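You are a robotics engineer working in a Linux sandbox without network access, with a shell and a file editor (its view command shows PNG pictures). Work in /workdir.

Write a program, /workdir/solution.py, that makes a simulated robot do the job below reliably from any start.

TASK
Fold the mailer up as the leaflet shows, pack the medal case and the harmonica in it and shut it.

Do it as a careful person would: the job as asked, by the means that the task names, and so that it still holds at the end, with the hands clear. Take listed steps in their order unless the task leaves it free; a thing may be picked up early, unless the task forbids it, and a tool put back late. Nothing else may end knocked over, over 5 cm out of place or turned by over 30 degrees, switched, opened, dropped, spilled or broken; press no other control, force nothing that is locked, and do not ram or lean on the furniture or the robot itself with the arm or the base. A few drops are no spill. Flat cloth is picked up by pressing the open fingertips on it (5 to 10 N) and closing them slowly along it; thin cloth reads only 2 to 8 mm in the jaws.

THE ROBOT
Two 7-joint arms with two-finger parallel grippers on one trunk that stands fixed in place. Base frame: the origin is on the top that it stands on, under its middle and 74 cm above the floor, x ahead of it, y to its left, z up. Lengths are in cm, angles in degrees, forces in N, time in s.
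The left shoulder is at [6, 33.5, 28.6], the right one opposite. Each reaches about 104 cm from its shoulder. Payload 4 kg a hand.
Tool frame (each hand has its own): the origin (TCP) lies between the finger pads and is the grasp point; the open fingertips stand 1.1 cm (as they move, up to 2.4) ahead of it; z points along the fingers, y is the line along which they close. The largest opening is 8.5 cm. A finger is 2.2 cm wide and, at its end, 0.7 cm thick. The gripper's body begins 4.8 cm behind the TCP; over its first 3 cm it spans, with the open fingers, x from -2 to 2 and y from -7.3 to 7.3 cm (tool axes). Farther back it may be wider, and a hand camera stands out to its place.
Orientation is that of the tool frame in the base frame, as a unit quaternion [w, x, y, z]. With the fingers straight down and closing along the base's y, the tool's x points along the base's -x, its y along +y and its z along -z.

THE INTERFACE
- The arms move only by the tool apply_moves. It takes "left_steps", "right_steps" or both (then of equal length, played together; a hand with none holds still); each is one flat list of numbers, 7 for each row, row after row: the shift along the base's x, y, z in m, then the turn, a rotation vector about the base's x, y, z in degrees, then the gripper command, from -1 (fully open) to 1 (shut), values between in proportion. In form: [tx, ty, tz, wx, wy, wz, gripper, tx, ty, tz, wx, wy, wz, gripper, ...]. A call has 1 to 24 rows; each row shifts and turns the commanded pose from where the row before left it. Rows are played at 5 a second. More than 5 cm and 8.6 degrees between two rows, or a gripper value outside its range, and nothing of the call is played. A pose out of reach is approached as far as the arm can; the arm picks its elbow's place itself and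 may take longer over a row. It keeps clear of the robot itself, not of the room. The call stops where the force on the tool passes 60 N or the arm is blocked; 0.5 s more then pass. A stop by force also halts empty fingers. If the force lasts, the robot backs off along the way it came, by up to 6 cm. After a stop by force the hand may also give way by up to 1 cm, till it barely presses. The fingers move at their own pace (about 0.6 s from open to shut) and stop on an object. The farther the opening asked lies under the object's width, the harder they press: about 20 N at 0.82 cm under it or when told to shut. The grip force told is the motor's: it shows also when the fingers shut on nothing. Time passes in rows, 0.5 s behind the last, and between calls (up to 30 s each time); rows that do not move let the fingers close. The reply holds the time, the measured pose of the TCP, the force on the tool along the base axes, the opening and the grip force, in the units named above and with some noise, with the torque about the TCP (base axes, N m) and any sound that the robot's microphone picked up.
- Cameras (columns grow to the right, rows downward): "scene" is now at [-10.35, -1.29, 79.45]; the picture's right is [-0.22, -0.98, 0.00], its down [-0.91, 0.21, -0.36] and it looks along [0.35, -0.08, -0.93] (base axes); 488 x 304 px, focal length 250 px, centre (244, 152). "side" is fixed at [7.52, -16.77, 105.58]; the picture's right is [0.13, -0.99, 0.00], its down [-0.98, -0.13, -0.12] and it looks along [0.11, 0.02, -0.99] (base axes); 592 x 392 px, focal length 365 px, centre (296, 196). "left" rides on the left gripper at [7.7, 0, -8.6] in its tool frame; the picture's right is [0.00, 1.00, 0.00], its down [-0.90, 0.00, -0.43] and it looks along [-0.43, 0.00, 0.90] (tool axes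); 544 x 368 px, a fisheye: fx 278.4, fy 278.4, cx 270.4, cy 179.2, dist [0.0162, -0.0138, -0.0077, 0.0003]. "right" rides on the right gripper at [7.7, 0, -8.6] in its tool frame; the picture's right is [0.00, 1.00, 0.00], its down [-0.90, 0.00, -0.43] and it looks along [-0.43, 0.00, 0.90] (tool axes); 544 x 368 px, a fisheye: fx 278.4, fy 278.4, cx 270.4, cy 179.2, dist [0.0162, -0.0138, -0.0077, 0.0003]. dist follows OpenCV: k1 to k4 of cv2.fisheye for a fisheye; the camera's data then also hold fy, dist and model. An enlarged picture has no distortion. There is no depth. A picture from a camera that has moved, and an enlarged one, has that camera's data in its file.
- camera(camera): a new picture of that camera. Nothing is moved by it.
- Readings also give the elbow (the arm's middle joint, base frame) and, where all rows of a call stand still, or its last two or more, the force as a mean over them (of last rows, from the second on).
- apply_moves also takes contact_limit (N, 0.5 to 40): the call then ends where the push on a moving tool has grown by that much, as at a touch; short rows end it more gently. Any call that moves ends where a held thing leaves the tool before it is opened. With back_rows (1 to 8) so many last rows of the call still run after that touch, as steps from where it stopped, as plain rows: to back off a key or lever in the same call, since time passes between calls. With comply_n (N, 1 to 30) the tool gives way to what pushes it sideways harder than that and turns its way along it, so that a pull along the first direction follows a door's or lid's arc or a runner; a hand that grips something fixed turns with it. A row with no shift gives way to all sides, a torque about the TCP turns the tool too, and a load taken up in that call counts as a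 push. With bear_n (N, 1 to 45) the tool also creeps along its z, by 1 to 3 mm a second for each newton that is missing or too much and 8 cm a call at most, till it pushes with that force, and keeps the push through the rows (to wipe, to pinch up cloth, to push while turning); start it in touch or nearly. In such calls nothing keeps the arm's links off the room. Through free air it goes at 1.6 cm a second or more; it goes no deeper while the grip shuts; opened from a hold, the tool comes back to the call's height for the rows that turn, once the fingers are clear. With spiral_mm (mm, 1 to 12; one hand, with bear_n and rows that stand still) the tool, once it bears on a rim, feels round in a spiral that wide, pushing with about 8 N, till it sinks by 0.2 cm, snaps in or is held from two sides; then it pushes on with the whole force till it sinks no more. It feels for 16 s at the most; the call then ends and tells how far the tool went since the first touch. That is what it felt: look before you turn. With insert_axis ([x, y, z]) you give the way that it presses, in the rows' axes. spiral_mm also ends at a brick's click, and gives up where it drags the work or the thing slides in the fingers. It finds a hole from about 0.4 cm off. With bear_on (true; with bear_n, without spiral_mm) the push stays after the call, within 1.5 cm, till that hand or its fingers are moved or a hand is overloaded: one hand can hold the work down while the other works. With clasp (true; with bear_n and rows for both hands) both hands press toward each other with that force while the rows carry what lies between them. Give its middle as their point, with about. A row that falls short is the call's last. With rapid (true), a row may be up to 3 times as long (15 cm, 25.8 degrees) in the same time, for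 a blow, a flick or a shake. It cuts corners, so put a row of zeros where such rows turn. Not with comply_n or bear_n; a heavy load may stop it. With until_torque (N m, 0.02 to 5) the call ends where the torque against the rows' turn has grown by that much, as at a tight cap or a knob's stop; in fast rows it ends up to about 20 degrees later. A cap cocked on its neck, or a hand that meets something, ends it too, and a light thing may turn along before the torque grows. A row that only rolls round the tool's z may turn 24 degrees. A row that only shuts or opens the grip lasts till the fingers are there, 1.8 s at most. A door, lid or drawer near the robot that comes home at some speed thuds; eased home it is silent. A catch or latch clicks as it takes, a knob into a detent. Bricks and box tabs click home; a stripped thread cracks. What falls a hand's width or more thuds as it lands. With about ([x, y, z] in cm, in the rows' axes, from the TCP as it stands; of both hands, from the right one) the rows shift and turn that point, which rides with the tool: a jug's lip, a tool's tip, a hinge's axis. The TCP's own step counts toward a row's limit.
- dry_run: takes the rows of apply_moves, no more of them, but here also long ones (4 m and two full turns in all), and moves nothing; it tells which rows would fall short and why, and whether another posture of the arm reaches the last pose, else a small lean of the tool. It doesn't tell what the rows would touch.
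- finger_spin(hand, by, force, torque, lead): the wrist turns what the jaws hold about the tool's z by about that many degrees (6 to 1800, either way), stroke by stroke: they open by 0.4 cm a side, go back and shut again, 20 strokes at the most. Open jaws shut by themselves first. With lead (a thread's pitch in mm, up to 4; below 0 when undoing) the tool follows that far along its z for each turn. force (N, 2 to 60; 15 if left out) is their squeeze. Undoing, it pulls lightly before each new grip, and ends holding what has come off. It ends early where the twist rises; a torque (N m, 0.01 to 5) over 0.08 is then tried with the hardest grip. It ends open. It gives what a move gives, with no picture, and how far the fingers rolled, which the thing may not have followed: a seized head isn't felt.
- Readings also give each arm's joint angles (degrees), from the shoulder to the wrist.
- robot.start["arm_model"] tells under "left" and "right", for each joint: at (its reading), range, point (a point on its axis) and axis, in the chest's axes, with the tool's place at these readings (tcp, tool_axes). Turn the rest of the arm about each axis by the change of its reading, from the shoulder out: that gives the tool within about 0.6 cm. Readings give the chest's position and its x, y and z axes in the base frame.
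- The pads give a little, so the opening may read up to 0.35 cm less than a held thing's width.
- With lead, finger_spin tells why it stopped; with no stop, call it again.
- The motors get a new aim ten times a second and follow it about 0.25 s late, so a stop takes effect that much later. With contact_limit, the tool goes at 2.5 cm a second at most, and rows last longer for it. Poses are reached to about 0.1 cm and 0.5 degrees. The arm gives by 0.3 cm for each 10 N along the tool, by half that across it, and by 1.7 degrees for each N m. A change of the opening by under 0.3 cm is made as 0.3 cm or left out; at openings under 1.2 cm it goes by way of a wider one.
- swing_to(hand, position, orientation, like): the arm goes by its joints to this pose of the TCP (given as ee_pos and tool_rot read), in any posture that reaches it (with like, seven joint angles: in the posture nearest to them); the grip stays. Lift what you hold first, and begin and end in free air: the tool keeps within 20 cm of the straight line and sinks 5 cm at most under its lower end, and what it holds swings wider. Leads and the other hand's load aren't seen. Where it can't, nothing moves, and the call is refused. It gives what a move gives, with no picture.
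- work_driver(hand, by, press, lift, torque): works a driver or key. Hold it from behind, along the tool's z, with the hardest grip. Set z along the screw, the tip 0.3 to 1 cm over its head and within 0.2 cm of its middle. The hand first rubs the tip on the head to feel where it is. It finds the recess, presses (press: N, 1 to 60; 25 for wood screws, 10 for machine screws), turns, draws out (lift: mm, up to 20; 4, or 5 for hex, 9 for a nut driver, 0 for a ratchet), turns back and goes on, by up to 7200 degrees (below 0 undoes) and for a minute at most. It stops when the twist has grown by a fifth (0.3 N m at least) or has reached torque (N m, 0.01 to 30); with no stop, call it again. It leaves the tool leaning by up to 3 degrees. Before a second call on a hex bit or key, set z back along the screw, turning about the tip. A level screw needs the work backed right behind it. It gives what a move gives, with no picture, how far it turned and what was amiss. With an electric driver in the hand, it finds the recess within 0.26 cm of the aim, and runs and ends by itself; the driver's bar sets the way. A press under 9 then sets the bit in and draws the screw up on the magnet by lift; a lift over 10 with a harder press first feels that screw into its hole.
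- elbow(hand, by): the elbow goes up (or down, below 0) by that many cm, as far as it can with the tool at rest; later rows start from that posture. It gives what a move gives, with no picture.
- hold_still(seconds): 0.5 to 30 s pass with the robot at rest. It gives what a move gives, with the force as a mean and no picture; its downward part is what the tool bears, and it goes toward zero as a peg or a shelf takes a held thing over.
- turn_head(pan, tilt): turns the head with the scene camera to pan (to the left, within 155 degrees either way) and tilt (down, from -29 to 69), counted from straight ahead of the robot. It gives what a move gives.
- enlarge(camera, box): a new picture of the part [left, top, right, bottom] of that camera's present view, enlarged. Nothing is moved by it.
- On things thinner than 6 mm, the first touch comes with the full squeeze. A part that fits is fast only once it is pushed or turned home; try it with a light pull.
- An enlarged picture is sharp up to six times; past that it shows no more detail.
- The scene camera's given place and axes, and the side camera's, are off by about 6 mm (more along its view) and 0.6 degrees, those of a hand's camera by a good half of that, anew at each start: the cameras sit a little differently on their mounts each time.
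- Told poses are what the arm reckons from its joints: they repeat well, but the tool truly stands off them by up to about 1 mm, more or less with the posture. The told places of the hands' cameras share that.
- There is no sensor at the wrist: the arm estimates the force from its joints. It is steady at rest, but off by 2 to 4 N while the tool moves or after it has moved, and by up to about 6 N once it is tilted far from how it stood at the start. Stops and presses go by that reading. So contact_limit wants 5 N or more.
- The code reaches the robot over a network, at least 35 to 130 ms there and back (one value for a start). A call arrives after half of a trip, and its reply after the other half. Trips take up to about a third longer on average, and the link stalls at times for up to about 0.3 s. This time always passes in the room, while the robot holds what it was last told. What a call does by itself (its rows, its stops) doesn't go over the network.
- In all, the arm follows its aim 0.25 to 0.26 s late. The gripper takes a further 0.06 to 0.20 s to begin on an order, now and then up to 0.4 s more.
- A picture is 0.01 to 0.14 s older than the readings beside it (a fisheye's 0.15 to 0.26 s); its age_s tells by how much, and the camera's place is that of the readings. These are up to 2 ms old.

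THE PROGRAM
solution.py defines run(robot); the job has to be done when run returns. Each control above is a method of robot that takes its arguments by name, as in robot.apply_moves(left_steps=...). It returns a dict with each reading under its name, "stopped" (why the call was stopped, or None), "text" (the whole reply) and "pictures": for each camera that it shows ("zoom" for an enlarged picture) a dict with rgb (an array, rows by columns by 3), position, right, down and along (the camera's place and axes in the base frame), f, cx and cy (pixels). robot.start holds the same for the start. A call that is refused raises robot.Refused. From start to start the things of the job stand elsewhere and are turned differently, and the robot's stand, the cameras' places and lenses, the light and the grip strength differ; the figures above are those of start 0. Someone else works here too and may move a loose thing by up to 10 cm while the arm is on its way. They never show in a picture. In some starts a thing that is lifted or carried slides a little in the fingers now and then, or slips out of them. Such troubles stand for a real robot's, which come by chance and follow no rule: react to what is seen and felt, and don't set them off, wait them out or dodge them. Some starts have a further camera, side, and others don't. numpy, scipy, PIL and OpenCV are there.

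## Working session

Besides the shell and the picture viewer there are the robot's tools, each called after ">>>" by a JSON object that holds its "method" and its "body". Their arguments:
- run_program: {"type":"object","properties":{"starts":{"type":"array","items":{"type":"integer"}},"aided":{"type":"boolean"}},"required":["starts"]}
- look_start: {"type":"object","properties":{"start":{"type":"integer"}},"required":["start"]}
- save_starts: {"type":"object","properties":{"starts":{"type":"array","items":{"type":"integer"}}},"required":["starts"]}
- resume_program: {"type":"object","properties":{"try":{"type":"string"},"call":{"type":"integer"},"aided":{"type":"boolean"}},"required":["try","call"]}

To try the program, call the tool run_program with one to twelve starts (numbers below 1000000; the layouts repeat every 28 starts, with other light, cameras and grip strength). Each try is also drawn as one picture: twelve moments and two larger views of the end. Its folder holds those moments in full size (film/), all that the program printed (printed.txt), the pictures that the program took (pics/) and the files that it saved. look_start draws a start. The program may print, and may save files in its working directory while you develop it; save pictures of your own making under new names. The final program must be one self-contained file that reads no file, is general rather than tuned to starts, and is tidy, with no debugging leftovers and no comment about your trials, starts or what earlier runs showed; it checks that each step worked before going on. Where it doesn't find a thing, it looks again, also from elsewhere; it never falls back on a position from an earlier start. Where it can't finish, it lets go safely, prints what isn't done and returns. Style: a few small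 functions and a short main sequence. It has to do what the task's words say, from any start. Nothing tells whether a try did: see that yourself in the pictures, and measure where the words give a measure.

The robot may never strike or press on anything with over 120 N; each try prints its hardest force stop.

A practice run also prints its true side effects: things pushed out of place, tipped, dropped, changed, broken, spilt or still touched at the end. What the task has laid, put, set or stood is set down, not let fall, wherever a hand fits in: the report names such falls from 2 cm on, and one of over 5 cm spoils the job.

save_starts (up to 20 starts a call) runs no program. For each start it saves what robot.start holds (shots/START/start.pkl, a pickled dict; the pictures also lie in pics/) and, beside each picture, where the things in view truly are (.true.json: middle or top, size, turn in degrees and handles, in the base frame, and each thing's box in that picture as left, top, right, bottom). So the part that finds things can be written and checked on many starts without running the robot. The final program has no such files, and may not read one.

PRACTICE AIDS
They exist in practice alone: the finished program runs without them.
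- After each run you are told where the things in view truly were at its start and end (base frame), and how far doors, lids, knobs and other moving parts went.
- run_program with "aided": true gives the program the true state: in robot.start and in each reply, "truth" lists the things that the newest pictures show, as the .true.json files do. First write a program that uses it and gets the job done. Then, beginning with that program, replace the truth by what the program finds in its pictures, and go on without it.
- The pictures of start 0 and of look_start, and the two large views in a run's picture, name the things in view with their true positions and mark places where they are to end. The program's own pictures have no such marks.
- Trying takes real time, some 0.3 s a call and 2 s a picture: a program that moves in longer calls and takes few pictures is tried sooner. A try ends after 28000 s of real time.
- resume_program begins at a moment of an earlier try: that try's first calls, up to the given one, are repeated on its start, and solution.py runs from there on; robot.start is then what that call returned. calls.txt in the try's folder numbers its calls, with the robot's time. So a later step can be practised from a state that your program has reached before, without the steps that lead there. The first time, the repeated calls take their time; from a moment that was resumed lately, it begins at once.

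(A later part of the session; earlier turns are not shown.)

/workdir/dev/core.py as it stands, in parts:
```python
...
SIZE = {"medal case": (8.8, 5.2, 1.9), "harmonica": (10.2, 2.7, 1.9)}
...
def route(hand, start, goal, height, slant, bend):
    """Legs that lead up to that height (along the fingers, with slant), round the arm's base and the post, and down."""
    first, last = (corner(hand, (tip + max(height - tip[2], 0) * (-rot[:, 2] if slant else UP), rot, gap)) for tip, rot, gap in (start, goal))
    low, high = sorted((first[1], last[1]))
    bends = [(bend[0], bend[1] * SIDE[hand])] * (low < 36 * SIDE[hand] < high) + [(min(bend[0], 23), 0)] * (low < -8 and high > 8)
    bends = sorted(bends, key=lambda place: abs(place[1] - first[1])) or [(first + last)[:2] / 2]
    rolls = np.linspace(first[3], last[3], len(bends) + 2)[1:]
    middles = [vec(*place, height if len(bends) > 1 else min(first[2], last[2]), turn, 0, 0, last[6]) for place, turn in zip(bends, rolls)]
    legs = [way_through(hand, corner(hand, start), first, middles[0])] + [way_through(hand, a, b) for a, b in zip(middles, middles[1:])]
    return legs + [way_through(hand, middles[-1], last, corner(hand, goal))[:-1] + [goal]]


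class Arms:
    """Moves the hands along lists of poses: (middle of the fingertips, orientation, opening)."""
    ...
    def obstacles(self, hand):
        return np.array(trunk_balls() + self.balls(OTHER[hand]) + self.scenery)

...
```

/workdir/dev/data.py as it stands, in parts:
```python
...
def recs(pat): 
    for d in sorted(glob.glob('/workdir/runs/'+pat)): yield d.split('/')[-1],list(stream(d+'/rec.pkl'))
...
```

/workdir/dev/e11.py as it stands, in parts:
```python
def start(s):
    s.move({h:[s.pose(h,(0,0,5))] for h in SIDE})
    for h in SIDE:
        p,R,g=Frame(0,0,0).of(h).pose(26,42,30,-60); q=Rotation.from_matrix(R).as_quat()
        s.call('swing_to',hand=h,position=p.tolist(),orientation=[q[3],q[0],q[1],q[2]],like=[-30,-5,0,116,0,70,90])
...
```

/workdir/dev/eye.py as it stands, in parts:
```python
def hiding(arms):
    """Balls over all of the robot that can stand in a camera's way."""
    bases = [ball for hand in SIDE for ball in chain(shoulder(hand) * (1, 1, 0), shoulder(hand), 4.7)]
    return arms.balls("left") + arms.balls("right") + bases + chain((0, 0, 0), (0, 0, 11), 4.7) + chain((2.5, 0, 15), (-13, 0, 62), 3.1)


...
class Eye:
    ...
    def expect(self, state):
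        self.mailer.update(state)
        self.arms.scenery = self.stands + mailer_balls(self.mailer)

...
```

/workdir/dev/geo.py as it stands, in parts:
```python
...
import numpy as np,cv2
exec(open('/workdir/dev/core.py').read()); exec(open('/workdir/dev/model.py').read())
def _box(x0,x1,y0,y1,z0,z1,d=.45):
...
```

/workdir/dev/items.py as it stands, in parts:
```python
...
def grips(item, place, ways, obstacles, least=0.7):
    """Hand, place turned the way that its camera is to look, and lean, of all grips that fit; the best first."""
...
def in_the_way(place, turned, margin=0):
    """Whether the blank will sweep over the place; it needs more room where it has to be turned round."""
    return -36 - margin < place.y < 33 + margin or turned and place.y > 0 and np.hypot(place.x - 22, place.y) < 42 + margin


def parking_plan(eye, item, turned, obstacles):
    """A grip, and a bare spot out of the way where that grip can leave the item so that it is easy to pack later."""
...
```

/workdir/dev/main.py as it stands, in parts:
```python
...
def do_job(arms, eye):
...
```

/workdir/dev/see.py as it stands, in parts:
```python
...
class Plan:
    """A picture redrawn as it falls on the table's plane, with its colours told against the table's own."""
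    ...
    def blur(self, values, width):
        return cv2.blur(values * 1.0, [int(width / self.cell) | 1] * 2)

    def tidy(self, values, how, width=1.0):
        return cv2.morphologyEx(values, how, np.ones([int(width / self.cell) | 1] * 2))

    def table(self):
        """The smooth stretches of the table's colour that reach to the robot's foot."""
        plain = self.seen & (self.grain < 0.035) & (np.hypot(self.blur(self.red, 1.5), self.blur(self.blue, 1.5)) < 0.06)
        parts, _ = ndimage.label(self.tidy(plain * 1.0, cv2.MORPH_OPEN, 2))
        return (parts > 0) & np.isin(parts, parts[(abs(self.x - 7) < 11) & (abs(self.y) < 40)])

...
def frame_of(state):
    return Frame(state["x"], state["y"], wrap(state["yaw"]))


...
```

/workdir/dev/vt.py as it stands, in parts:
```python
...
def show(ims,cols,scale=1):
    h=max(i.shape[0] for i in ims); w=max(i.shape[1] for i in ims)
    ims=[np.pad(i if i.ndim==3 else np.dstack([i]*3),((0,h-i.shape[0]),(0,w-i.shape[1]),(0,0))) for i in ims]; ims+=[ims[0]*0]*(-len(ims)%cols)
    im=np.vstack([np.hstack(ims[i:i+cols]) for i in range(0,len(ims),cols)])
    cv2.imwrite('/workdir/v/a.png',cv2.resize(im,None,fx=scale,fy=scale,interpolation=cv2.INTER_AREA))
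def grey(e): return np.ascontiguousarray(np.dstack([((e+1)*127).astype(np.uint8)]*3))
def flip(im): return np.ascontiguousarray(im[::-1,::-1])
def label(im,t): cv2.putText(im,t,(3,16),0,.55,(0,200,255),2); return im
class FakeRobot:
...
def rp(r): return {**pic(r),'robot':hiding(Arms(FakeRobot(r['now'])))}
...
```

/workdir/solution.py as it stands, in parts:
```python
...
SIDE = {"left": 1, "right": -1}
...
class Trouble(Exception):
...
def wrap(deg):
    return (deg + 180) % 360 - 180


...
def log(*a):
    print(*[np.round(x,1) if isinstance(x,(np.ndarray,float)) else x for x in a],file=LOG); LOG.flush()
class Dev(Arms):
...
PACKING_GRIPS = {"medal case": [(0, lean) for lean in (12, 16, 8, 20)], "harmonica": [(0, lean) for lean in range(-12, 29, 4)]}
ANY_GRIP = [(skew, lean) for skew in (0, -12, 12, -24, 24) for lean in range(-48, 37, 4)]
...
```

```bash
cd /workdir && cat dev/main.py; cat dev/vt.py dev/data.py dev/lg dev/ls; ls
```

```text
def clear_arms(arms):
    for hand in SIDE:
        arms.swing_aside(hand)


def drag_to(arms, eye, x, y, lid_up=False):
    for _ in tries("the blank cannot be brought before the robot", 9):
        box = eye.box()
        shift = vec(x - box.x, y - box.y)
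        if abs(shift[0]) < 1.5 and abs(shift[1]) < 2.5:
            return
        spot = box.at(0.3, -3) if lid_up else vec(max(box.x, 13), box.y)
        shift *= min(1 if lid_up else 1.25, 18 / np.linalg.norm(shift))
        drag(arms, "right" if box.y > 0 else "left", spot, shift)
        eye.box(Frame(*(box.at(0, 0)[:2] + 0.7 * shift), box.yaw))


def hold_down(arms, eye, hand, take, release):
    """Have the hand hold the mailer, and take it anew if it had been moved in the meantime."""
    for _ in tries("the mailer cannot be held down"):
        before = eye.box()
        take(arms, hand, before)
        box = eye.box()
        if box.near(before, 1.5, 6):
            return box
        release(arms, hand, before)


def stand_lid_up(arms, eye):
    box = hold_down(arms, eye, "left", hold_flap, let_go)
    for _ in tries("the lid cannot be lifted"):
        prise_lid(arms, box)
        eye.mailer.update(back=50, lid=6)
        if eye.angle("back", 0, 80) > 35:
            break
    let_go(arms, "left", box, 16)


def bring_by_front_wall(arms, eye, work):
    """Lift the front wall, and by it as a handle turn the blank to the work place, its lid away from the robot."""
    for _ in tries("the blank cannot be taken by its front wall"):
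        f = own_side(hold_down(arms, eye, "left", hold_middle, let_go))
        lift_front_wall(arms, f)
        let_go(arms, "left", f)
        eye.mailer.update(front=88)
        if eye.angle("front", 0, 100) > 70:
            stations = [own_side(eye.box())] + [Frame(max(work.x + 0.5, 20), 5.65, 90, f.side)] * (abs(f.yaw) > 90)
            f = Frame(work.x, work.y, work.yaw, f.side)
            carry(arms, "right", handle_pose, *stations, f)
        let_go_of_front_wall(arms, f)
        eye.mailer.update(front=45)
        if eye.box(f, {"front": (0, 80)}).near(work, 2, 6) and eye.mailer["front"] > 25:
            return


def raise_walls(arms, eye):
    box = hold_down(arms, eye, "right", hold_flap, let_go)
    for _ in tries("the front wall does not stay up"):
        crease_front_wall(arms, box)
        eye.mailer.update(front=85)
        if eye.angle("front", 30) > 80:
            break
    for _ in tries("the back wall does not stay up"):
        crease_back_wall(arms, eye.box(), max(eye.mailer.get("back", 0) - 3, 0))
        eye.mailer.update({"back": 88, "lid": 9, **{f"{side} {end} ear": -8 for side in SIDE for end in ("front", "back")}})
        if eye.angle("back", 0) > 80:
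            break
    let_go(arms, "right", box)


def build_side(arms, eye, hand):
    for end, name in (1, "back"), (-1, "front"):
        for _ in tries(f"the {hand} {name} ear is not folded in"):
            fold_ear(arms, hand, eye.box(), end)
            if eye.angle(f"{hand} {name} ear") > 80:
                break
    for _ in tries(f"the {hand} side cannot be lifted"):
        prise_inner_wall(arms, hand, eye.box())
        if eye.angle(f"{hand} inner", 0, 60) > 11:
            break
    box, arms.heard = eye.box(), ""
    roll_side(arms, hand, box)
    for _ in tries(f"the {hand} side's tabs do not click home"):
        seat_tabs(arms, hand, box)
        if "click" in arms.heard:
            break
    eye.mailer.update({f"{hand} {name}": 90 for name in ("outer", "top", "inner")})
    arms.rest(hand)


def build_sides(arms, eye, x):
    hold_down(arms, eye, "left", hold_floor, leave)
    build_side(arms, eye, "right")
    leave(arms, "left", eye.box())
    hold_wall(arms, eye, Frame(x, -3, -15))
    build_side(arms, eye, "left")
    arms.lift("right", 0.6)
    carry(arms, "right", side_grip, eye.box(), Frame(x, 0, 0))
    let_go_of_wall(arms, "right", Frame(x, 0, 0))
    eye.box(Frame(x, 0, 0))


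def hold_wall(arms, eye, target):
    """The right hand takes the box by its finished wall, slides it to the target and holds it down there."""
    box = hold_down(arms, eye, "right", take_wall, let_go_of_wall)
    carry(arms, "right", side_grip, box, target)
    arms.press("right", 30)
    return eye.box(target)


def fold_wing(arms, hand, box, lid):
    for _ in tries(f"the {hand} wing is not folded"):
        hem_wing(arms, hand, box, lid)
        if 0.35 < arms.opening(hand) < 1.2:
            return arms.wait(8)
        let_go_of_wing(arms, hand, box, lid)


def close_box(arms, eye, middle):
    box = hold_wall(arms, eye, middle)
    eye.mailer.update(back=90)
    lid = 90 + eye.angle("lid", -15, 35)
    fold_wing(arms, "left", box, lid)
    eye.mailer["left wing"] = 170
    let_go_of_wall(arms, "right", box)
    fold_wing(arms, "right", box, lid)
    let_go_of_wing(arms, "right", box, lid)
    eye.mailer.update({"right wing": 100})
    shut_lid(arms, eye, box, lid)
    eye.mailer.update({"left wing": 92, "right wing": 92, "lid": 90, "tuck": 90})
    for _ in tries("the lid does not stay shut"):
        press_lid(arms, box)
        arms.glide("left", raised(half_level(box), 12))
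        eye.box(creases={"lid": (0, 96)}, camera="left")
        arms.glide("left", aside("left"))
        if eye.mailer["lid"] > 83:
            return
        arms.reach("right", box.pose(-3.8, 0, 15, 0), 22)


def do_job(arms, eye):
    clear_arms(arms)
    turned = abs(eye.survey().yaw) > 90
    for item in SIZE:
        packing_grip(arms, eye, item, turned)
    x = min(21.5, arms.room - 3)
    drag_to(arms, eye, *((min(20, arms.room - 4), 0) if turned else (arms.room - 34, -7)))
    eye.calibrate()
    if not turned:
        stand_lid_up(arms, eye)
        drag_to(arms, eye, 25, 1, lid_up=True)
    bring_by_front_wall(arms, eye, Frame(x, 3, 15))
    raise_walls(arms, eye)
    build_sides(arms, eye, x)
    for item in SIZE:
        put_in(arms, eye, item)
    close_box(arms, eye, Frame(x, 0, 0))
import sys,time; sys.path.insert(0,'/workdir/dev')
from data import *
import cv2
for f in ('core','model','see','eye','items'): exec(open(f'/workdir/dev/{f}.py').read())
def tbox(r):
    m=r['T']['mailer']; return Frame(*m['centre'][:2],wrap(m['yaw']+90))
NAMES={'front wall':'front','back wall':'back','lid':'lid','tuck flap':'tuck'}
for s,o in(('left','left'),('right','right')):
    for a,b in(('front ear','front ear'),('back ear','back ear'),('outer wall','outer'),('wall top','top'),('inner wall','inner'),('lid wing','wing')): NAMES[s+' '+a]=o+' '+b
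def tang(r): return {NAMES[n[7:]]:t['now'] for n,t in r['T'].items() if n.startswith('mailer ') and 'now' in t}
def show(ims,cols,scale=1):
    h=max(i.shape[0] for i in ims); w=max(i.shape[1] for i in ims)
    ims=[np.pad(i if i.ndim==3 else np.dstack([i]*3),((0,h-i.shape[0]),(0,w-i.shape[1]),(0,0))) for i in ims]; ims+=[ims[0]*0]*(-len(ims)%cols)
    im=np.vstack([np.hstack(ims[i:i+cols]) for i in range(0,len(ims),cols)])
    cv2.imwrite('/workdir/v/a.png',cv2.resize(im,None,fx=scale,fy=scale,interpolation=cv2.INTER_AREA))
def grey(e): return np.ascontiguousarray(np.dstack([((e+1)*127).astype(np.uint8)]*3))
def flip(im): return np.ascontiguousarray(im[::-1,::-1])
def label(im,t): cv2.putText(im,t,(3,16),0,.55,(0,200,255),2); return im
class FakeRobot:
    def __init__(s,now): s.start=now
def rp(r): return {**pic(r),'robot':hiding(Arms(FakeRobot(r['now'])))}
def st(b,**k): return dict(x=b.x,y=b.y,yaw=b.yaw,size=1,**k)
def corrected(picture,seen,true):
    turn=spin(true.yaw-seen['yaw'])
    return {**picture,**{a:turn@picture[a] for a in('right','down','along')},'position':true.at(0,0)+turn@(picture['position']-frame_of(seen).at(0,0))/seen['size']}
def overlay(P,s):
    c=P.card(); im=grey(c[...,0]); im[...,1]=np.clip(im[...,1]-c[...,1]*120,0,255); m=mailer_mask(P,s); m=m[...,0]-m[...,1]; im[cv2.morphologyEx((m>.5).astype(np.uint8),cv2.MORPH_GRADIENT,np.ones((2,2)))>0]=(0,0,255); return flip(im)
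import pickle,glob
def stream(p):
    f=open(p,'rb')
    while 1:
        try: yield pickle.load(f)
        except EOFError: return
def recs(pat): 
    for d in sorted(glob.glob('/workdir/runs/'+pat)): yield d.split('/')[-1],list(stream(d+'/rec.pkl'))
def pic(r): return list(r['pics'].values())[0]
#!/bin/sh
d=$(ls -d /workdir/runs/* | sort -V | tail -1); cat $d/log.txt
#!/bin/sh
# last N runs, trouble lines only
for d in $(ls -d /workdir/runs/* | sort -V | tail -${1:-1}); do echo "== $(basename $d)"; n=$(wc -l < $d/log.txt); head -n $((n-${2:-3})) $d/log.txt | grep -E "OOR|ABORT|NO CLICK|stopped|force|!|blocked|thud|Trouble" | grep -v "heard: click" | cut -c1-230; tail -${2:-3} $d/log.txt | cut -c1-260; done
dev
dev_old1
dev_old2
pics
runs
shots
solution.py
start0
v
```

```bash
cd /workdir && cat > dev/r.py <<'EOF'

NAMES={'front':'front wall','back':'back wall','lid':'lid','tuck':'tuck flap'}
for _s in SIDE:
    for _a,_b in(('front ear','front ear'),('back ear','back ear'),('outer wall','outer'),('wall top','top'),('inner wall','inner'),('lid wing','wing')): NAMES[_s+' '+_b]=_s+' '+_a
import time
class DevEye(Eye):
    def picture(s,camera,bounds=None):
        p=super().picture(camera,bounds); a=s.arms
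        pickle.dump(dict(n=a.n,tag=[f.name for f in traceback.extract_stack()[-5:-1]],T=dict(a.T),seen=list(a.seen),pics={camera:p},mailer=dict(s.mailer),now={k:v for k,v in a.now.items() if k not in('pictures','truth')}),REC); REC.flush()
        return p
    def box(s,guess=None,creases=None,camera='scene'):
        a=s.arms; n=a.n; b=super().box(guess,creases,camera); who=[f.name for f in traceback.extract_stack()[:-1] if f.name not in('angle','box')][-1]
        if 'mailer' in a.T:
            t=a.box(); names=[k for k in('front','back') if s.mailer.get(k,0)>25 and k not in(creases or{})]+list(creases or{})
            errs={k:(s.mailer[k],a.T.get('mailer '+NAMES[k],{}).get('now',np.nan)) for k in names}
            bad=np.hypot(b.x-t.x,b.y-t.y)>.27 or abs(wrap(b.yaw-t.yaw))>1.2
            if VERBOSE or creases or bad and s.errors or a.n-n>1:
                log(f"#{a.n} t{a.now['t']:.0f} EYE{'!' if bad and s.errors else ''} {who} x{a.n-n} ({b.x:.1f},{b.y:.1f},{b.yaw:.1f}) err({b.x-t.x:.2f},{b.y-t.y:.2f},{wrap(b.yaw-t.yaw):.1f})",*[f'{k}={v:.0f}/{w:.0f}' for k,(v,w) in errs.items()])
        else: log(f"#{a.n} t{a.now['t']:.0f} EYE {who} x{a.n-n} ({b.x:.1f},{b.y:.1f},{b.yaw:.1f})",*[f'{k}={s.mailer[k]:.0f}' for k in creases or()])
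        return b
    def told(s,what,name):
        a=s.arms; p=s.places.get(name); t=a.T.get(name)
        log(f"#{a.n} t{a.now['t']:.0f} {what} {name[:4]} ({p.x:.1f},{p.y:.1f},{p.yaw:.0f})",*[f"err({p.x-t['centre'][0]:.2f},{p.y-t['centre'][1]:.2f},{wrap(2*(p.yaw-t['yaw']))/2:.1f}) z{t['centre'][2]} tilt{t['tilt']}"] if t else [])
    def find(s,name,pictures=None):
        r=super().find(name,pictures); s.told('FIND',name); return r
    def sees(s,name,camera,*a):
        r=super().sees(name,camera,*a); s.told(f'SEES {camera} {r}',name); return r
    def survey(s):
        r=super().survey(); log('room',s.arms.room,'stands',len(s.stands)); return r
    def calibrate(s):
        r=super().calibrate(); t=s.arms.box() if 'mailer' in s.arms.T else r
        log(f'CAL err({r.x-t.x:.2f},{r.y-t.y:.2f},{wrap(r.yaw-t.yaw):.1f})',{k:np.round(v,2).tolist() for k,v in s.errors.items()}); return r
VERBOSE=False; SNAP=False; STOP=None
def traced(f):
    def g(*a,**k):
        arms=a[0] if isinstance(a[0],Arms) else None
        r=f(*a,**k)
        if arms: arms.state(f.__name__)
        if STOP==f.__name__: raise Trouble('STOP')
        return r
    return g
def _state(s,tag):
    if 'mailer' in s.T: Dev.snap(s,tag)
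    else: log(f"#{s.n} t{s.now['t']:.0f}",tag)
class Run(Dev):
    quiet=True; strict=False
    state=_state
    def snap(s,tag='',cam='scene'):
        if SNAP: Dev.snap(s,tag,cam)
    def reach(s,hand,pose,height):
        t=time.process_time(); r=super().reach(hand,pose,height)
        if not r: log('  ! reach failed',hand,[f.name for f in traceback.extract_stack()[-4:-1]])
        return r
for _n in 'clear_arms drag_to stand_lid_up bring_by_front_wall raise_walls build_side build_sides put_in close_box packing_grip fold_wing hold_wall shut_lid'.split(): globals()[_n]=traced(globals()[_n])
def run(robot):
    arms=Run(robot); eye=DevEye(arms)
    try:
        do_job(arms,eye); log('DONE',arms.now['t'],'cpu',time.process_time())
    except (Trouble,robot.Refused) as e: log('Trouble:',str(e)[:200],[f.name for f in traceback.extract_tb(e.__traceback__)])
    except Exception: log('Trouble EXC',traceback.format_exc()[-900:])
EOF
dev/mk model see eye items steps lid main r && cd /tmp && python -c "
import sys; sys.path.insert(0,'/workdir'); import solution" && echo ok; ls /workdir/runs | tail -3; cat /workdir/dev/it.py /workdir/dev/ip.py /workdir/dev/kin.py; python -m pyflakes /workdir/solution.py
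```

```text
ok
088_start391
088_start58
088_start88
exec(open('/workdir/dev/vt.py').read())
ims=[]
for name,R in recs('088*'):
    for n in SIZE:
        t=R[-1]['T'][n]; c=t['centre']; out=f"{name[9:]:4}{n[:4]} ({c[0]:3.0f},{c[1]:3.0f})"
        for r in R[:3]:
            f,q=fit_item(rp(r),n,(-12,40),(-72,72)); d=np.hypot(f.x-c[0],f.y-c[1])
            out+=f" | {q:.2f} "+(f"{d:3.1f} {wrap(2*(f.yaw-t['yaw']))/2:4.0f}  " if d<4 else f"X({f.x:3.0f},{f.y:3.0f})")
        r=[x for x in R if x['tag']=='hover '+n][0]
        f,q=fit_item(rp(r),n,c[0]+vec(-16,18),c[1]+vec(-19,15)); e=spin(-t['yaw'])@vec(f.x-c[0],f.y-c[1],0)
        print(out,f"|| {q:.2f} {e[0]:5.2f} {e[1]:5.2f} {wrap(2*(f.yaw-t['yaw']))/2:4.1f}")
exec(open('/workdir/dev/vt.py').read())
ims=[]
for pat in ('081*','086_start0'):
  for name,R in recs(pat):
    Z=[r for r in R if pic(r)['f']>300 and pic(r).get('model') is None]
    cal=None
    for i,r in enumerate(Z):
        b=tbox(r); A=tang(r); t0=time.time()
        if max(map(abs,A.values()))<3:
            cal=fit_mailer(rp(r),st(b),9,size=True)[0],b; continue
        p=corrected(rp(r),*cal)
        nom={k:(0 if abs(v)<15 else 90 if v>70 else 25 if 'inner' in k else 45) for k,v in A.items()}
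        loose=[k for k in('front','back') if abs(A[k])>3]; nom['lid']=9*(A['back']>40)
        doubt=[k for k in A if 'ear' in k and A['back']>40 and A[k.split()[0]+' outer']<30 and k.startswith('right' if b.yaw>0 else 'left')]+[k for k in A if 'inner' in k and 10<A[k]<40]
        for k in doubt: nom[k]=45
        s,q=fit_mailer(p,st(Frame(b.x+2,b.y-3,b.yaw+7),**nom),12,{**{k:(20,120) for k in loose},**{k:(-15,120) for k in doubt}})
        e=spin(-b.yaw)@(frame_of(s).at(0,0)-b.at(0,0))
        print(name[:3],i,f"{r['tag']:10} du{e[0]:5.2f} dv{e[1]:5.2f} dy{wrap(s['yaw']-b.yaw):5.1f} q{q:.2f}",*[f"{k.replace('right ','R').replace('left ','L')}={s[k]:.0f}/{A[k]:.0f}" for k in loose+doubt],round(time.time()-t0,1))
        if name[:3]=='081' and i in(7,10,11,13,17,20): ims.append(label(overlay(Plan(p,(b.x-12,b.x+22),(b.y-26,b.y+26),.1),s),f"{i} {r['tag']}"))
show(ims[:9],3)
"""offline kinematics: fk, ik at a given elbow swivel, path tracking"""
import pickle
from scipy.optimize import least_squares
AM=pickle.load(open('/workdir/shots/19/start.pkl','rb'))['arm_model']
def fk(h,q):
    m=AM[h]; R=np.eye(3); t=np.zeros(3); P=[]
    for a,p,q0,x in zip(m['axis'],m['point'],m['at'],q):
        a=vec(*a)/np.linalg.norm(a); p=vec(*p); P.append(R@p+t+[0,0,28.6])
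        r=Rotation.from_rotvec(a*(x-q0),degrees=True).as_matrix(); t=t+R@(p-r@p); R=R@r
    return R@vec(*m['tcp'])+t+[0,0,28.6],R@np.array(m['tool_axes']).T,P
def swivel(h,P):
    e=P[5]-shoulder(h); e/=np.linalg.norm(e); up=UP-e*e[2]; up/=np.linalg.norm(up); d=P[3]-shoulder(h)
    return SIDE[h]*np.degrees(np.arctan2(d@np.cross(up,e),d@up))
def ik(h,pose,q0,sw=None):
    tcp=pose[0]-tips_ahead(pose[2])*pose[1][:,2]
    def res(q):
        p,R,P=fk(h,q); return np.r_[p-tcp,Rotation.from_matrix(R@pose[1].T).as_rotvec()*30,(q-q0)*.002,0 if sw is None else (swivel(h,P)-sw)*.1]
    r=least_squares(res,np.array(q0,float)); return r.x,round(swivel(h,fk(h,r.x)[2]))
def track(h,poses,q,sw=None,n=6):
    out=[]; p=fk(h,q); last=(p[0]+tips_ahead(0)*p[1][:,2],p[1],0)
    for b in poses:
        for k in range(1,n+1): q,s=ik(h,between(last,b,k/n),q,sw)
        last=b; out.append((q,s))
    return out
def show(h,poses,q,sw=None):
    for q,s in track(h,poses,q,sw): print(np.round(q).astype(int).tolist(),'sw',s,'elbow',np.round(fk(h,q)[2][3]).tolist())
    return q
HOME=np.array([-11,16,0,138,0,26,102.])
python3.13: No module named pyflakes
```

>>> {"method": "run_program", "body": {"starts": [19], "aided": true}}

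```text
start 19: the program ran to its end; ended at 53 s after 20 calls; force stops 0; side effects: none; picture: runs/089_start19/film.png
truly, at the start (base frame, cm): mailer middle [20.2, -0.4, 0.2], turned 63.0 degrees; medal case middle [16.4, -39.7, 1.0], turned -122.0 degrees; mailer inside top [19.9, -0.2, 0.3], turned 63.0 degrees; harmonica middle [28.0, 41.8, 1.0], turned 156.0 degrees; mailer right front ear middle [33.2, 5.8, 0.2], turned to -0.0 degrees (shut 90.0, open 0.0); mailer right inner wall middle [29.1, 16.8, 0.2], turned to 0.0 degrees (shut 90.0, open 0.0); mailer right wall top middle [27.5, 13.8, 0.2], turned to 0.0 degrees (shut 90.0, open 0.0); mailer right outer wall middle [25.9, 10.7, 0.2], turned to -0.0 degrees (shut 90.0, open 0.0); mailer front wall middle [28.0, -4.4, 0.2], turned to 0.0 degrees (shut 90.0, open 0.0); mailer right back ear middle [17.8, 13.8, 0.2], turned to 0.0 degrees (shut 90.0, open 0.0); fan vane middle [-1.5, -78.7, 3.0], turned -90.0 degrees; fan vane middle [-1.5, -66.3, 3.0], turned 90.0 degrees; mailer back wall middle [12.4, 3.6, 0.2], turned to -0.0 degrees (shut 90.0, open 0.0); mailer right lid wing middle [9.5, 16.9, 0.2], turned to 0.0 degrees (shut 90.0, open 0.0)
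truly, at the end (base frame, cm): mailer middle [20.2, -0.4, 0.2], turned 63.0 degrees; medal case middle [16.4, -39.7, 1.0], turned -122.0 degrees; mailer inside top [19.9, -0.2, 0.3], turned 63.0 degrees; harmonica middle [28.0, 41.8, 1.0], turned 156.0 degrees; fan vane middle [-1.5, -66.3, 3.0], turned 90.0 degrees; fan vane middle [-1.5, -78.7, 3.0], turned -90.0 degrees; fan vane middle [-8.5, -66.3, 3.0], turned 90.0 degrees; vane holder middle [-8.5, -72.5, 1.3], turned 90.0 degrees; fan vane middle [-8.5, -78.7, 3.0], turned -90.0 degrees; fan vane middle [-15.5, -66.3, 3.0], turned 90.0 degrees; fan vane middle [-15.5, -78.7, 3.0], turned -90.0 degrees; pyramid base middle [-6.0, -100.0, 1.1], turned 90.0 degrees
truly, parts that move: mailer right front ear turns from 90 (shut) to 0 (open) degrees: -0 at the start, -0 to -0 on the way, -0 at the end; mailer right inner wall turns from 90 (shut) to 0 (open) degrees: 0 at the start, 0 to 0 on the way, 0 at the end; mailer right wall top turns from 90 (shut) to 0 (open) degrees: 0 at the start, 0 to 0 on the way, 0 at the end; mailer right outer wall turns from 90 (shut) to 0 (open) degrees: -0 at the start, -0 to -0 on the way, -0 at the end; mailer front wall turns from 90 (shut) to 0 (open) degrees: 0 at the start, 0 to 0 on the way, 0 at the end; mailer right back ear turns from 90 (shut) to 0 (open) degrees: 0 at the start, 0 to 0 on the way, 0 at the end; mailer back wall turns from 90 (shut) to 0 (open) degrees: -0 at the start, -0 to -0 on the way, -0 at the end; mailer right lid wing turns from 90 (shut) to 0 (open) degrees: 0 at the start, 0 to 0 on the way, 0 at the end
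```

```bash
cd /workdir && dev/lg | cut -c1-260
```

```text
#3 t15 clear_arms box=(20.2,-0.4,153.0,0) meda=(16.4,-39.7,1.0,-122.0,0) harm=(28.0,41.8,1.0,156.0,0)
#19 t44 FIND meda (16.2,-39.8,58) err(-0.15,-0.06,0.5) z1.0 tilt0
#19 t44 FIND harm (28.4,41.4,156) err(0.37,-0.42,0.0) z1.0 tilt0
room 39.0 stands 369
Trouble EXC tem, spot, lean, SQUEEZE, 3), 4):
       ~~~~~~~^^^^^^^^^^^^^^^^^^^^^^^^^^^^^^^^^^
  File "solution.py", line 756, in pick_up
    if not arms.reach(hand, grip_pose(item, place, lean, lift=4), 9) or not eye.sees(item, hand, before):
           ~~~~~~~~~~^^^^^^^^^^^^^^^^^^^^^^^^^^^^^^^^^^^^^^^^^^^^^^^
  File "solution.py", line 1370, in reach
    t=time.process_time(); r=super().reach(hand,pose,height)
                             ~~~~~~~~~~~~~^^^^^^^^^^^^^^^^^^
  File "solution.py", line 278, in reach
    legs = route(hand, self.pose(hand), pose, height + higher, slant, bend)
  File "solution.py", line 175, in route
    bends = [(bend[0], bend[1] * SIDE[hand])] * (low < 36 * SIDE[hand] < high) + [(min(bend[0], 23), 0)] * (low < -8 and high > 8)
            ~~~~~~~~~~~~~~~~~~~~~~~~~~~~~~~~~~^~~~~~~~~~~~~~~~~~~~~~~~~~~~~~~~
TypeError: can't multiply sequence by non-int of type 'numpy.bool'
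```

```bash
cd /workdir && python - <<'EOF'
import re
p='dev/core.py'; s=open(p).read()
s=s.replace("low, high = sorted((first[1], last[1]))","low, high = sorted((float(first[1]), float(last[1])))")
open(p,'w').write(s)
EOF
cat > dev/sv.py <<'EOF'
exec(open('/workdir/dev/vt.py').read())
import pickle
def survey(R,n):
    arms=Arms(FakeRobot(R[n-1]['now'])); eye=Eye(arms); ps=[rp(r) for r in R[:n]]
    eye.look_round=lambda: ps; arms.call=lambda *a,**k: None
    def box(): eye.expect({}); return frame_of(eye.mailer)
    eye.box=box; eye.survey(); return arms,eye
if __name__=='__main__':
  ims=[]
  for name,R in recs(sys.argv[1]):
    t0=time.time(); arms,eye=survey(R,int(sys.argv[2])); b=frame_of(eye.mailer)
    S=np.array(eye.stands).reshape(-1,4)
    print(name,int(name.split('start')[1])%28,f'room {arms.room} stands',sorted(set(S[:,0].tolist())),f'box({b.x:.0f},{b.y:.0f},{b.yaw:.0f})',{k[:4]:(round(p.x),round(p.y),round(p.yaw)) for k,p in eye.places.items()},round(time.time()-t0,1))
    im=grey(np.clip(eye.bare/6.5,0,1)*1.5-1+(eye.bare>6.5)*.5); im[int((arms.room+40)*2)%220]=(0,0,255); ims.append(label(flip(im),name[9:]))
  show(ims,4)
EOF
python dev/sv.py '088*' 3; python dev/sv.py '089*' 5
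```

```text
088_start118 6 room 37.5 stands [] box(24,20,145) {'meda': (8, -11, 44), 'harm': (1, 56, 82)} 7.3
088_start149 9 room 42.5 stands [43.5] box(13,-1,-10) {'meda': (18, 30, 5), 'harm': (17, -35, 106)} 7.0
088_start179 11 room 43.0 stands [44.0] box(14,-12,7) {'meda': (11, 16, 145), 'harm': (5, -48, 44)} 6.8
088_start209 13 room 37.0 stands [38.0] box(3,-16,8) {'meda': (16, 9, 24), 'harm': (18, -37, 108)} 6.5
088_start241 17 room 36.5 stands [] box(23,5,-154) {'meda': (8, -23, 17), 'harm': (25, 40, 98)} 6.9
088_start270 18 room 36.5 stands [37.5] box(21,26,-161) {'meda': (15, -7, 168), 'harm': (16, 59, 149)} 6.5
088_start302 22 room 20.0 stands [] box(6,17,-178) {'meda': (13, -18, 23), 'harm': (0, 53, 175)} 6.4
088_start332 24 room 34.5 stands [] box(19,17,157) {'meda': (27, -13, 122), 'harm': (16, 59, 141)} 5.6
088_start362 26 room 36.0 stands [-16.0] box(17,-6,153) {'meda': (19, -50, 2), 'harm': (17, 27, 37)} 5.6
089_start19 19 room 41.0 stands [42.0] box(20,-1,153) {'meda': (16, -40, 58), 'harm': (28, 41, 156)} 6.6Traceback (most recent call last):
  File "/workdir/dev/sv.py", line 11, in <module>
    t0=time.time(); arms,eye=survey(R,int(sys.argv[2])); b=frame_of(eye.mailer)
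                             ~~~~~~^^^^^^^^^^^^^^^^^^^^
  File "/workdir/dev/sv.py", line 7, in survey
    eye.box=box; eye.survey(); return arms,eye
                 ~~~~~~~~~~^^
  File "<string>", line 57, in survey
  File "<string>", line 115, in find
  File "<string>", line 25, in tries
Trouble: the harmonica is not seen
```

```bash
cd /workdir && cat > /tmp/a.py <<'EOF'
import sys; sys.argv=['']
__name__='x'
exec(open('/workdir/dev/sv.py').read())
name,R=next(recs('089*'))
ps=[rp(r) for r in R[:5]]
plans=[Plan(p,(-40,70),(-80,80),.5) for p in ps]
ims=[cv2.resize(p['rgb'][...,::-1],(320,220)) for p in ps]+[label(flip(grey(P.table()*1.+P.seen*.5-.9)),str(i)) for i,P in enumerate(plans)]
show(ims,5)
EOF
python /tmp/a.py
```

```text
(no output)
```

View /workdir/v/a.png

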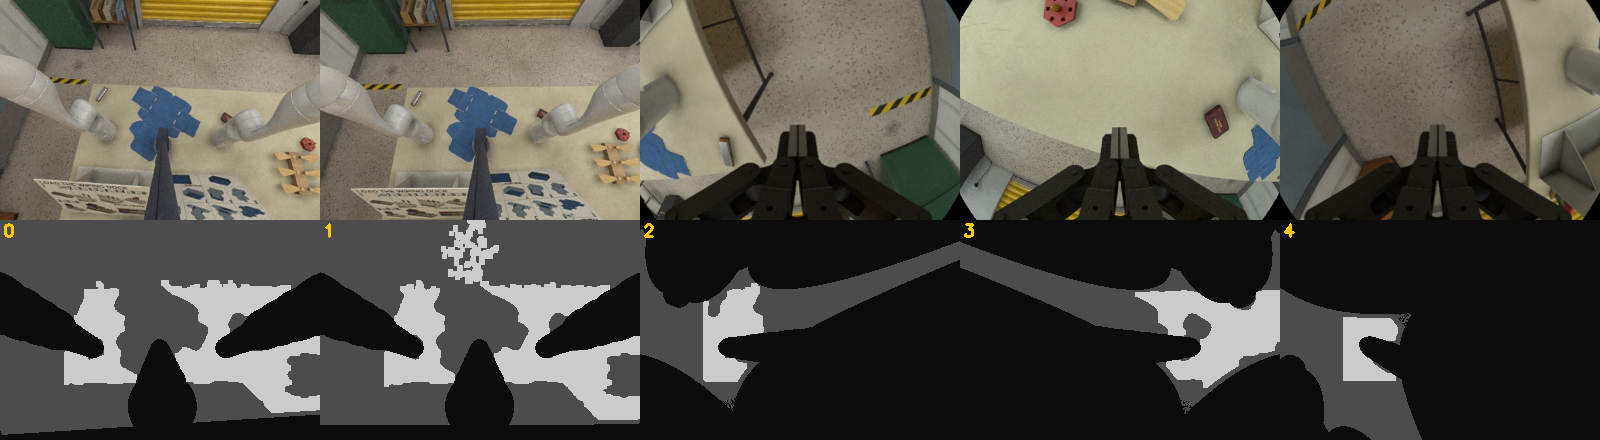

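```bash
cd /workdir && cat > /tmp/a.py <<'EOF'
import sys; sys.argv=['']
__name__='x'
exec(open('/workdir/dev/sv.py').read())
import pickle,json
for k in range(28):
    S=pickle.load(open(f'/workdir/shots/{k}/start.pkl','rb')); p={**S['pictures']['scene'],'robot':hiding(Arms(FakeRobot(S)))}
    P=Plan(p,(-40,70),(-80,80),.5); col=np.hypot(P.blur(P.red,1.5),P.blur(P.blue,1.5))
    tab=P.seen&(P.x>0)&(P.x<18)&(abs(P.y)<40)&(col<.06); far=P.seen&(P.x>45)&(abs(P.y)<40)
    out=[]
    for w in(2,3,4,5):
        plain = P.seen & (P.grain < 0.035) & (col < 0.06)
        out.append(int((P.tidy(plain*1.,cv2.MORPH_OPEN,w)>0)[far].sum()/4))
    print(k,'table grain',np.round(np.percentile(P.grain[tab],[25,50,75]),3) if tab.any() else None,'far',np.round(np.percentile(P.grain[far],[5,25,50]),3),'col',np.round(np.percentile(col[far],[5,50]),2),out)
EOF
python /tmp/a.py
```

```text
0 table grain [0.009 0.012 0.028] far [0.015 0.028 0.042] col [0.04 0.05] [347, 219, 108, 62]
1 table grain [0.007 0.009 0.015] far [0.012 0.02  0.028] col [0.04 0.05] [676, 382, 176, 146]
2 table grain [0.004 0.005 0.008] far [0.004 0.012 0.046] col [0.01 0.08] [337, 289, 276, 271]
3 table grain [0.007 0.009 0.015] far [0.006 0.013 0.038] col [0.01 0.09] [300, 280, 249, 244]
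4 table grain [0.008 0.01  0.013] far [0.014 0.026 0.037] col [0.05 0.06] [187, 61, 54, 0]
5 table grain [0.006 0.007 0.01 ] far [0.015 0.031 0.045] col [0.04 0.05] [340, 251, 147, 79]
6 table grain [0.008 0.01  0.018] far [0.015 0.03  0.043] col [0.04 0.05] [328, 217, 163, 126]
7 table grain [0.005 0.008 0.02 ] far [0.014 0.03  0.049] col [0.05 0.05] [281, 182, 154, 154]
8 table grain [0.005 0.008 0.021] far [0.013 0.029 0.045] col [0.04 0.05] [354, 216, 189, 112]
9 table grain [0.012 0.015 0.034] far [0.009 0.016 0.032] col [0.02 0.1 ] [227, 219, 200, 142]
10 table grain [0.006 0.008 0.021] far [0.011 0.023 0.036] col [0.04 0.05] [667, 482, 367, 342]
11 table grain [0.005 0.009 0.039] far [0.006 0.014 0.049] col [0.02 0.09] [175, 171, 168, 102]
12 table grain [0.006 0.011 0.026] far [0.013 0.027 0.043] col [0.04 0.06] [277, 135, 49, 0]
13 table grain [0.005 0.007 0.013] far [0.006 0.026 0.062] col [0.01 0.09] [230, 166, 157, 122]
14 table grain [0.008 0.009 0.014] far [0.007 0.024 0.058] col [0.02 0.09] [186, 181, 177, 164]
15 table grain [0.007 0.009 0.02 ] far [0.011 0.021 0.03 ] col [0.03 0.05] [860, 592, 431, 266]
16 table grain [0.008 0.01  0.013] far [0.012 0.021 0.029] col [0.03 0.05] [883, 610, 464, 359]
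17 table grain [0.005 0.009 0.029] far [0.013 0.029 0.044] col [0.05 0.05] [318, 242, 167, 148]
18 table grain [0.004 0.005 0.015] far [0.012 0.027 0.041] col [0.05 0.06] [258, 191, 111, 97]
19 table grain [0.01  0.012 0.018] far [0.012 0.019 0.025] col [0.04 0.05] [849, 598, 459, 371]
20 table grain [0.009 0.014 0.033] far [0.017 0.033 0.048] col [0.04 0.05] [132, 67, 45, 0]
21 table grain [0.008 0.01  0.024] far [0.012 0.021 0.03 ] col [0.04 0.05] [866, 602, 483, 433]
22 table grain [0.004 0.006 0.012] far [0.01  0.021 0.03 ] col [0.04 0.05] [698, 570, 448, 352]
23 table grain [0.004 0.004 0.037] far [0.01  0.022 0.032] col [0.05 0.05] [567, 380, 298, 223]
24 table grain [0.005 0.006 0.024] far [0.016 0.034 0.049] col [0.04 0.05] [280, 147, 82, 11]
25 table grain [0.005 0.009 0.026] far [0.013 0.029 0.044] col [0.05 0.06] [263, 170, 127, 41]
26 table grain [0.005 0.009 0.027] far [0.013 0.027 0.039] col [0.04 0.05] [277, 231, 197, 160]
27 table grain [0.005 0.006 0.016] far [0.013 0.027 0.039] col [0.05 0.06] [310, 208, 166, 154]
```

```bash
cd /workdir && cat > /tmp/a.py <<'EOF'
import sys; sys.argv=['']
__name__='x'
exec(open('/workdir/dev/sv.py').read())
import pickle,json
ims=[]
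for name,R in list(recs('088*'))+list(recs('089*')):
    R=R[1:6] if name[:3]=='089' else R[:3]
    Ps=[Plan(rp(r),(-40,70),(-80,80),.5) for r in R]
    def tab(P,th):
        col=np.hypot(P.blur(P.red,1.5),P.blur(P.blue,1.5))
        return P.tidy((P.seen & (P.grain < 0.035) & (col < th))*1.,cv2.MORPH_OPEN,2)>0
    im=np.dstack([np.any([tab(P,th) for P in Ps],axis=0)*200 for th in(.06,.04,.03)]).astype(np.uint8)
    ims.append(label(flip(im),name[9:]))
show(ims,5)
EOF
python /tmp/a.py
```

```text
(no output)
```

View /workdir/v/a.png

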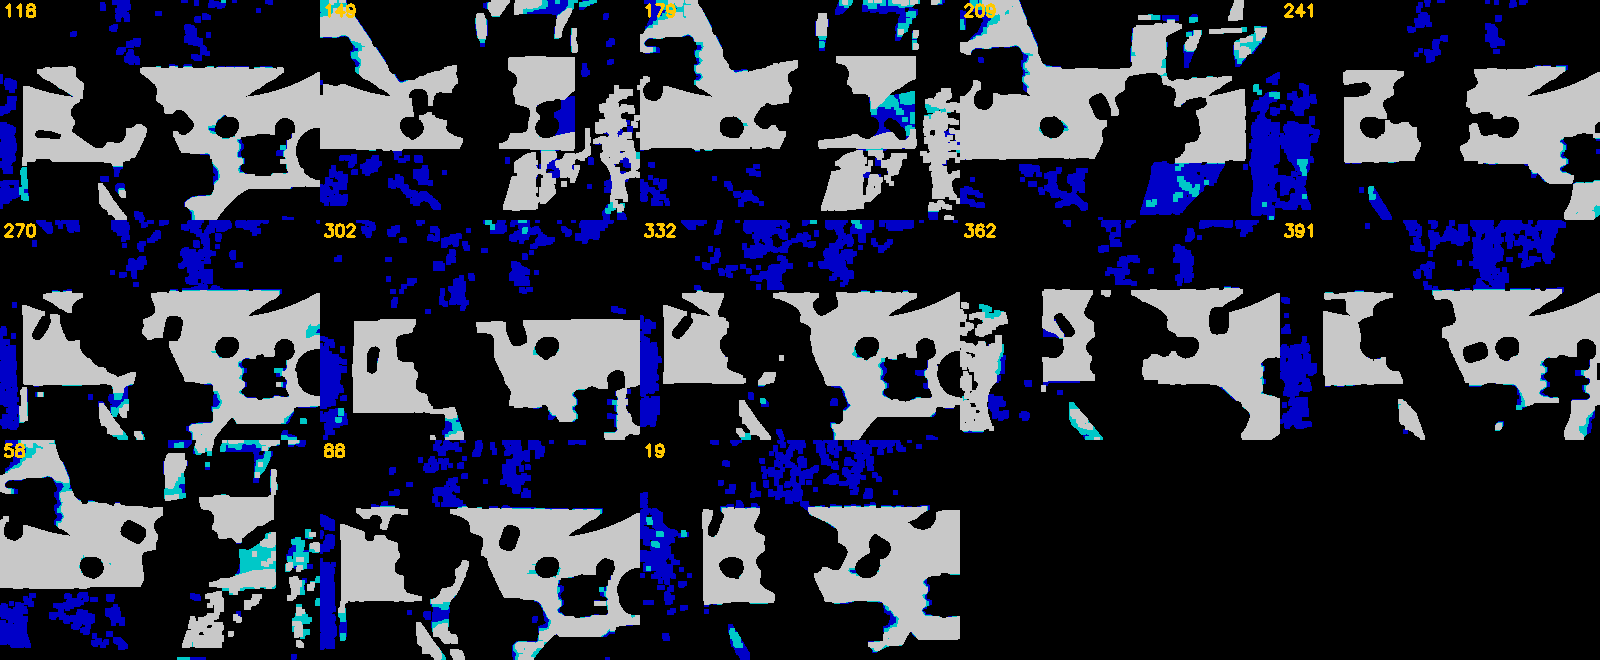

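```bash
cd /workdir && sed -i 's/self.blur(self.blue, 1.5)) < 0.06)/self.blur(self.blue, 1.5)) < 0.035)/' dev/see.py && cat > dev/pk.py <<'EOF'
import sys; sys.argv=['']
__name__='x'
exec(open('/workdir/dev/sv.py').read())
import pickle,json
for name,R in list(recs('088*'))+list(recs('089*')):
    n=3
    if name[:3]=='089': R=R[1:]; n=5
    try: arms,eye=survey(R,n)
    except Trouble as e: print(name,e); continue
    b=frame_of(eye.mailer); turned=abs(b.yaw)>90; S=np.array(eye.stands).reshape(-1,4)
    out=f"{int(name.split('start')[1])%28} room {arms.room} st{sorted(set(S[:,0].tolist()))} box({b.x:.0f},{b.y:.0f},{b.yaw:.0f})"
    for item in SIZE:
        t0=time.time(); p=eye.places[item]; out+=f"\n    {item[:4]} ({p.x:.0f},{p.y:.0f},{p.yaw:.0f})"
        ob={h:arms.obstacles(h) for h in SIDE}
        fit=grips(item,p,PACKING_GRIPS[item],ob)
        if fit and not in_the_way(p,turned): out+=f" stays {fit[0][0]} lean{fit[0][2]}"; continue
        try:
            (h,w,l),spot=parking_plan(eye,item,turned,ob); eye.places[item]=spot; fit=grips(item,spot,PACKING_GRIPS[item],ob)
            out+=f" -> {h} way{w.yaw:.0f} lean{l} spot({spot.x:.0f},{spot.y:.0f},{spot.yaw:.0f}) then {fit[0][0]} {fit[0][2]} n{len(fit)} {time.time()-t0:.1f}s"
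        except Trouble as e: out+=' FAIL '+str(len(grips(item,p,ANY_GRIP,ob)))
    print(out)
EOF
python dev/pk.py
```

```text
6 room 37.5 st[] box(24,20,145)
    meda (8,-11,44) -> left way-136 lean0 spot(16,58,0) then left 8 n4 0.4s
    harm (1,56,82) stays left lean8
9 room 42.5 st[43.5] box(13,-1,-10)
    meda (18,30,5) -> left way5 lean28 spot(16,52,30) then left 12 n3 1.2s
    harm (17,-35,106) -> right way106 lean-40 spot(28,-40,60) then right 16 n4 0.3s
11 room 43.0 st[44.0] box(14,-12,7)
    meda (11,16,145) -> right way145 lean-8 spot(28,-40,120) then right 8 n4 1.7s
    harm (5,-48,44) stays right lean28
13 room 37.0 st[38.0] box(3,-16,8)
    meda (16,9,24) -> left way24 lean-4 spot(14,58,-180) then left 8 n4 1.5s
    harm (18,-37,108) -> right way108 lean-32 spot(16,-50,60) then right 20 n3 0.6s
17 room 36.5 st[] box(23,5,-154)
    meda (8,-23,17) -> right way-163 lean-40 spot(28,-40,120) then right 8 n4 0.4s
    harm (25,40,98) -> right way98 lean-20 spot(14,-48,150) then right 20 n3 1.6s
18 room 35.5 st[] box(21,26,-161)
    meda (15,-7,168) -> right way-12 lean0 spot(16,-58,0) then right 8 n4 0.4s
    harm (16,59,149) stays left lean0
22 room 20.0 st[] box(6,17,-178)
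    meda (13,-18,23) -> right way23 lean24 spot(12,-52,-60) then right 12 n3 2.6s
    harm (0,53,175) stays left lean20
24 room 34.5 st[] box(19,17,157)
    meda (27,-13,122) -> right way122 lean0 spot(16,-58,0) then right 8 n4 0.5s
    harm (16,59,141) stays left lean0
26 room 36.0 st[-16.0] box(17,-6,153)
    meda (19,-50,2) stays right lean16
    harm (17,27,37) -> right way25 lean12 spot(4,-54,-120) then right 12 n5 1.1s
088_start391 the harmonica is not seen
2 room 37.5 st[] box(11,-15,9)
    meda (23,13,62) -> left way62 lean0 spot(16,58,0) then left 8 n4 0.8s
    harm (21,-47,130) stays right lean12
4 room 37.0 st[] box(21,22,165)
    meda (20,-15,160) -> left way160 lean0 spot(12,60,0) then left 8 n8 0.6s
    harm (25,53,154) stays left lean0
19 room 37.5 st[] box(20,-1,153)
    meda (16,-40,58) -> right way34 lean36 spot(28,-42,0) then right 8 n4 0.3s
    harm (28,41,156) -> left way156 lean-44 spot(12,-52,-120) then right 16 n4 5.2s
```

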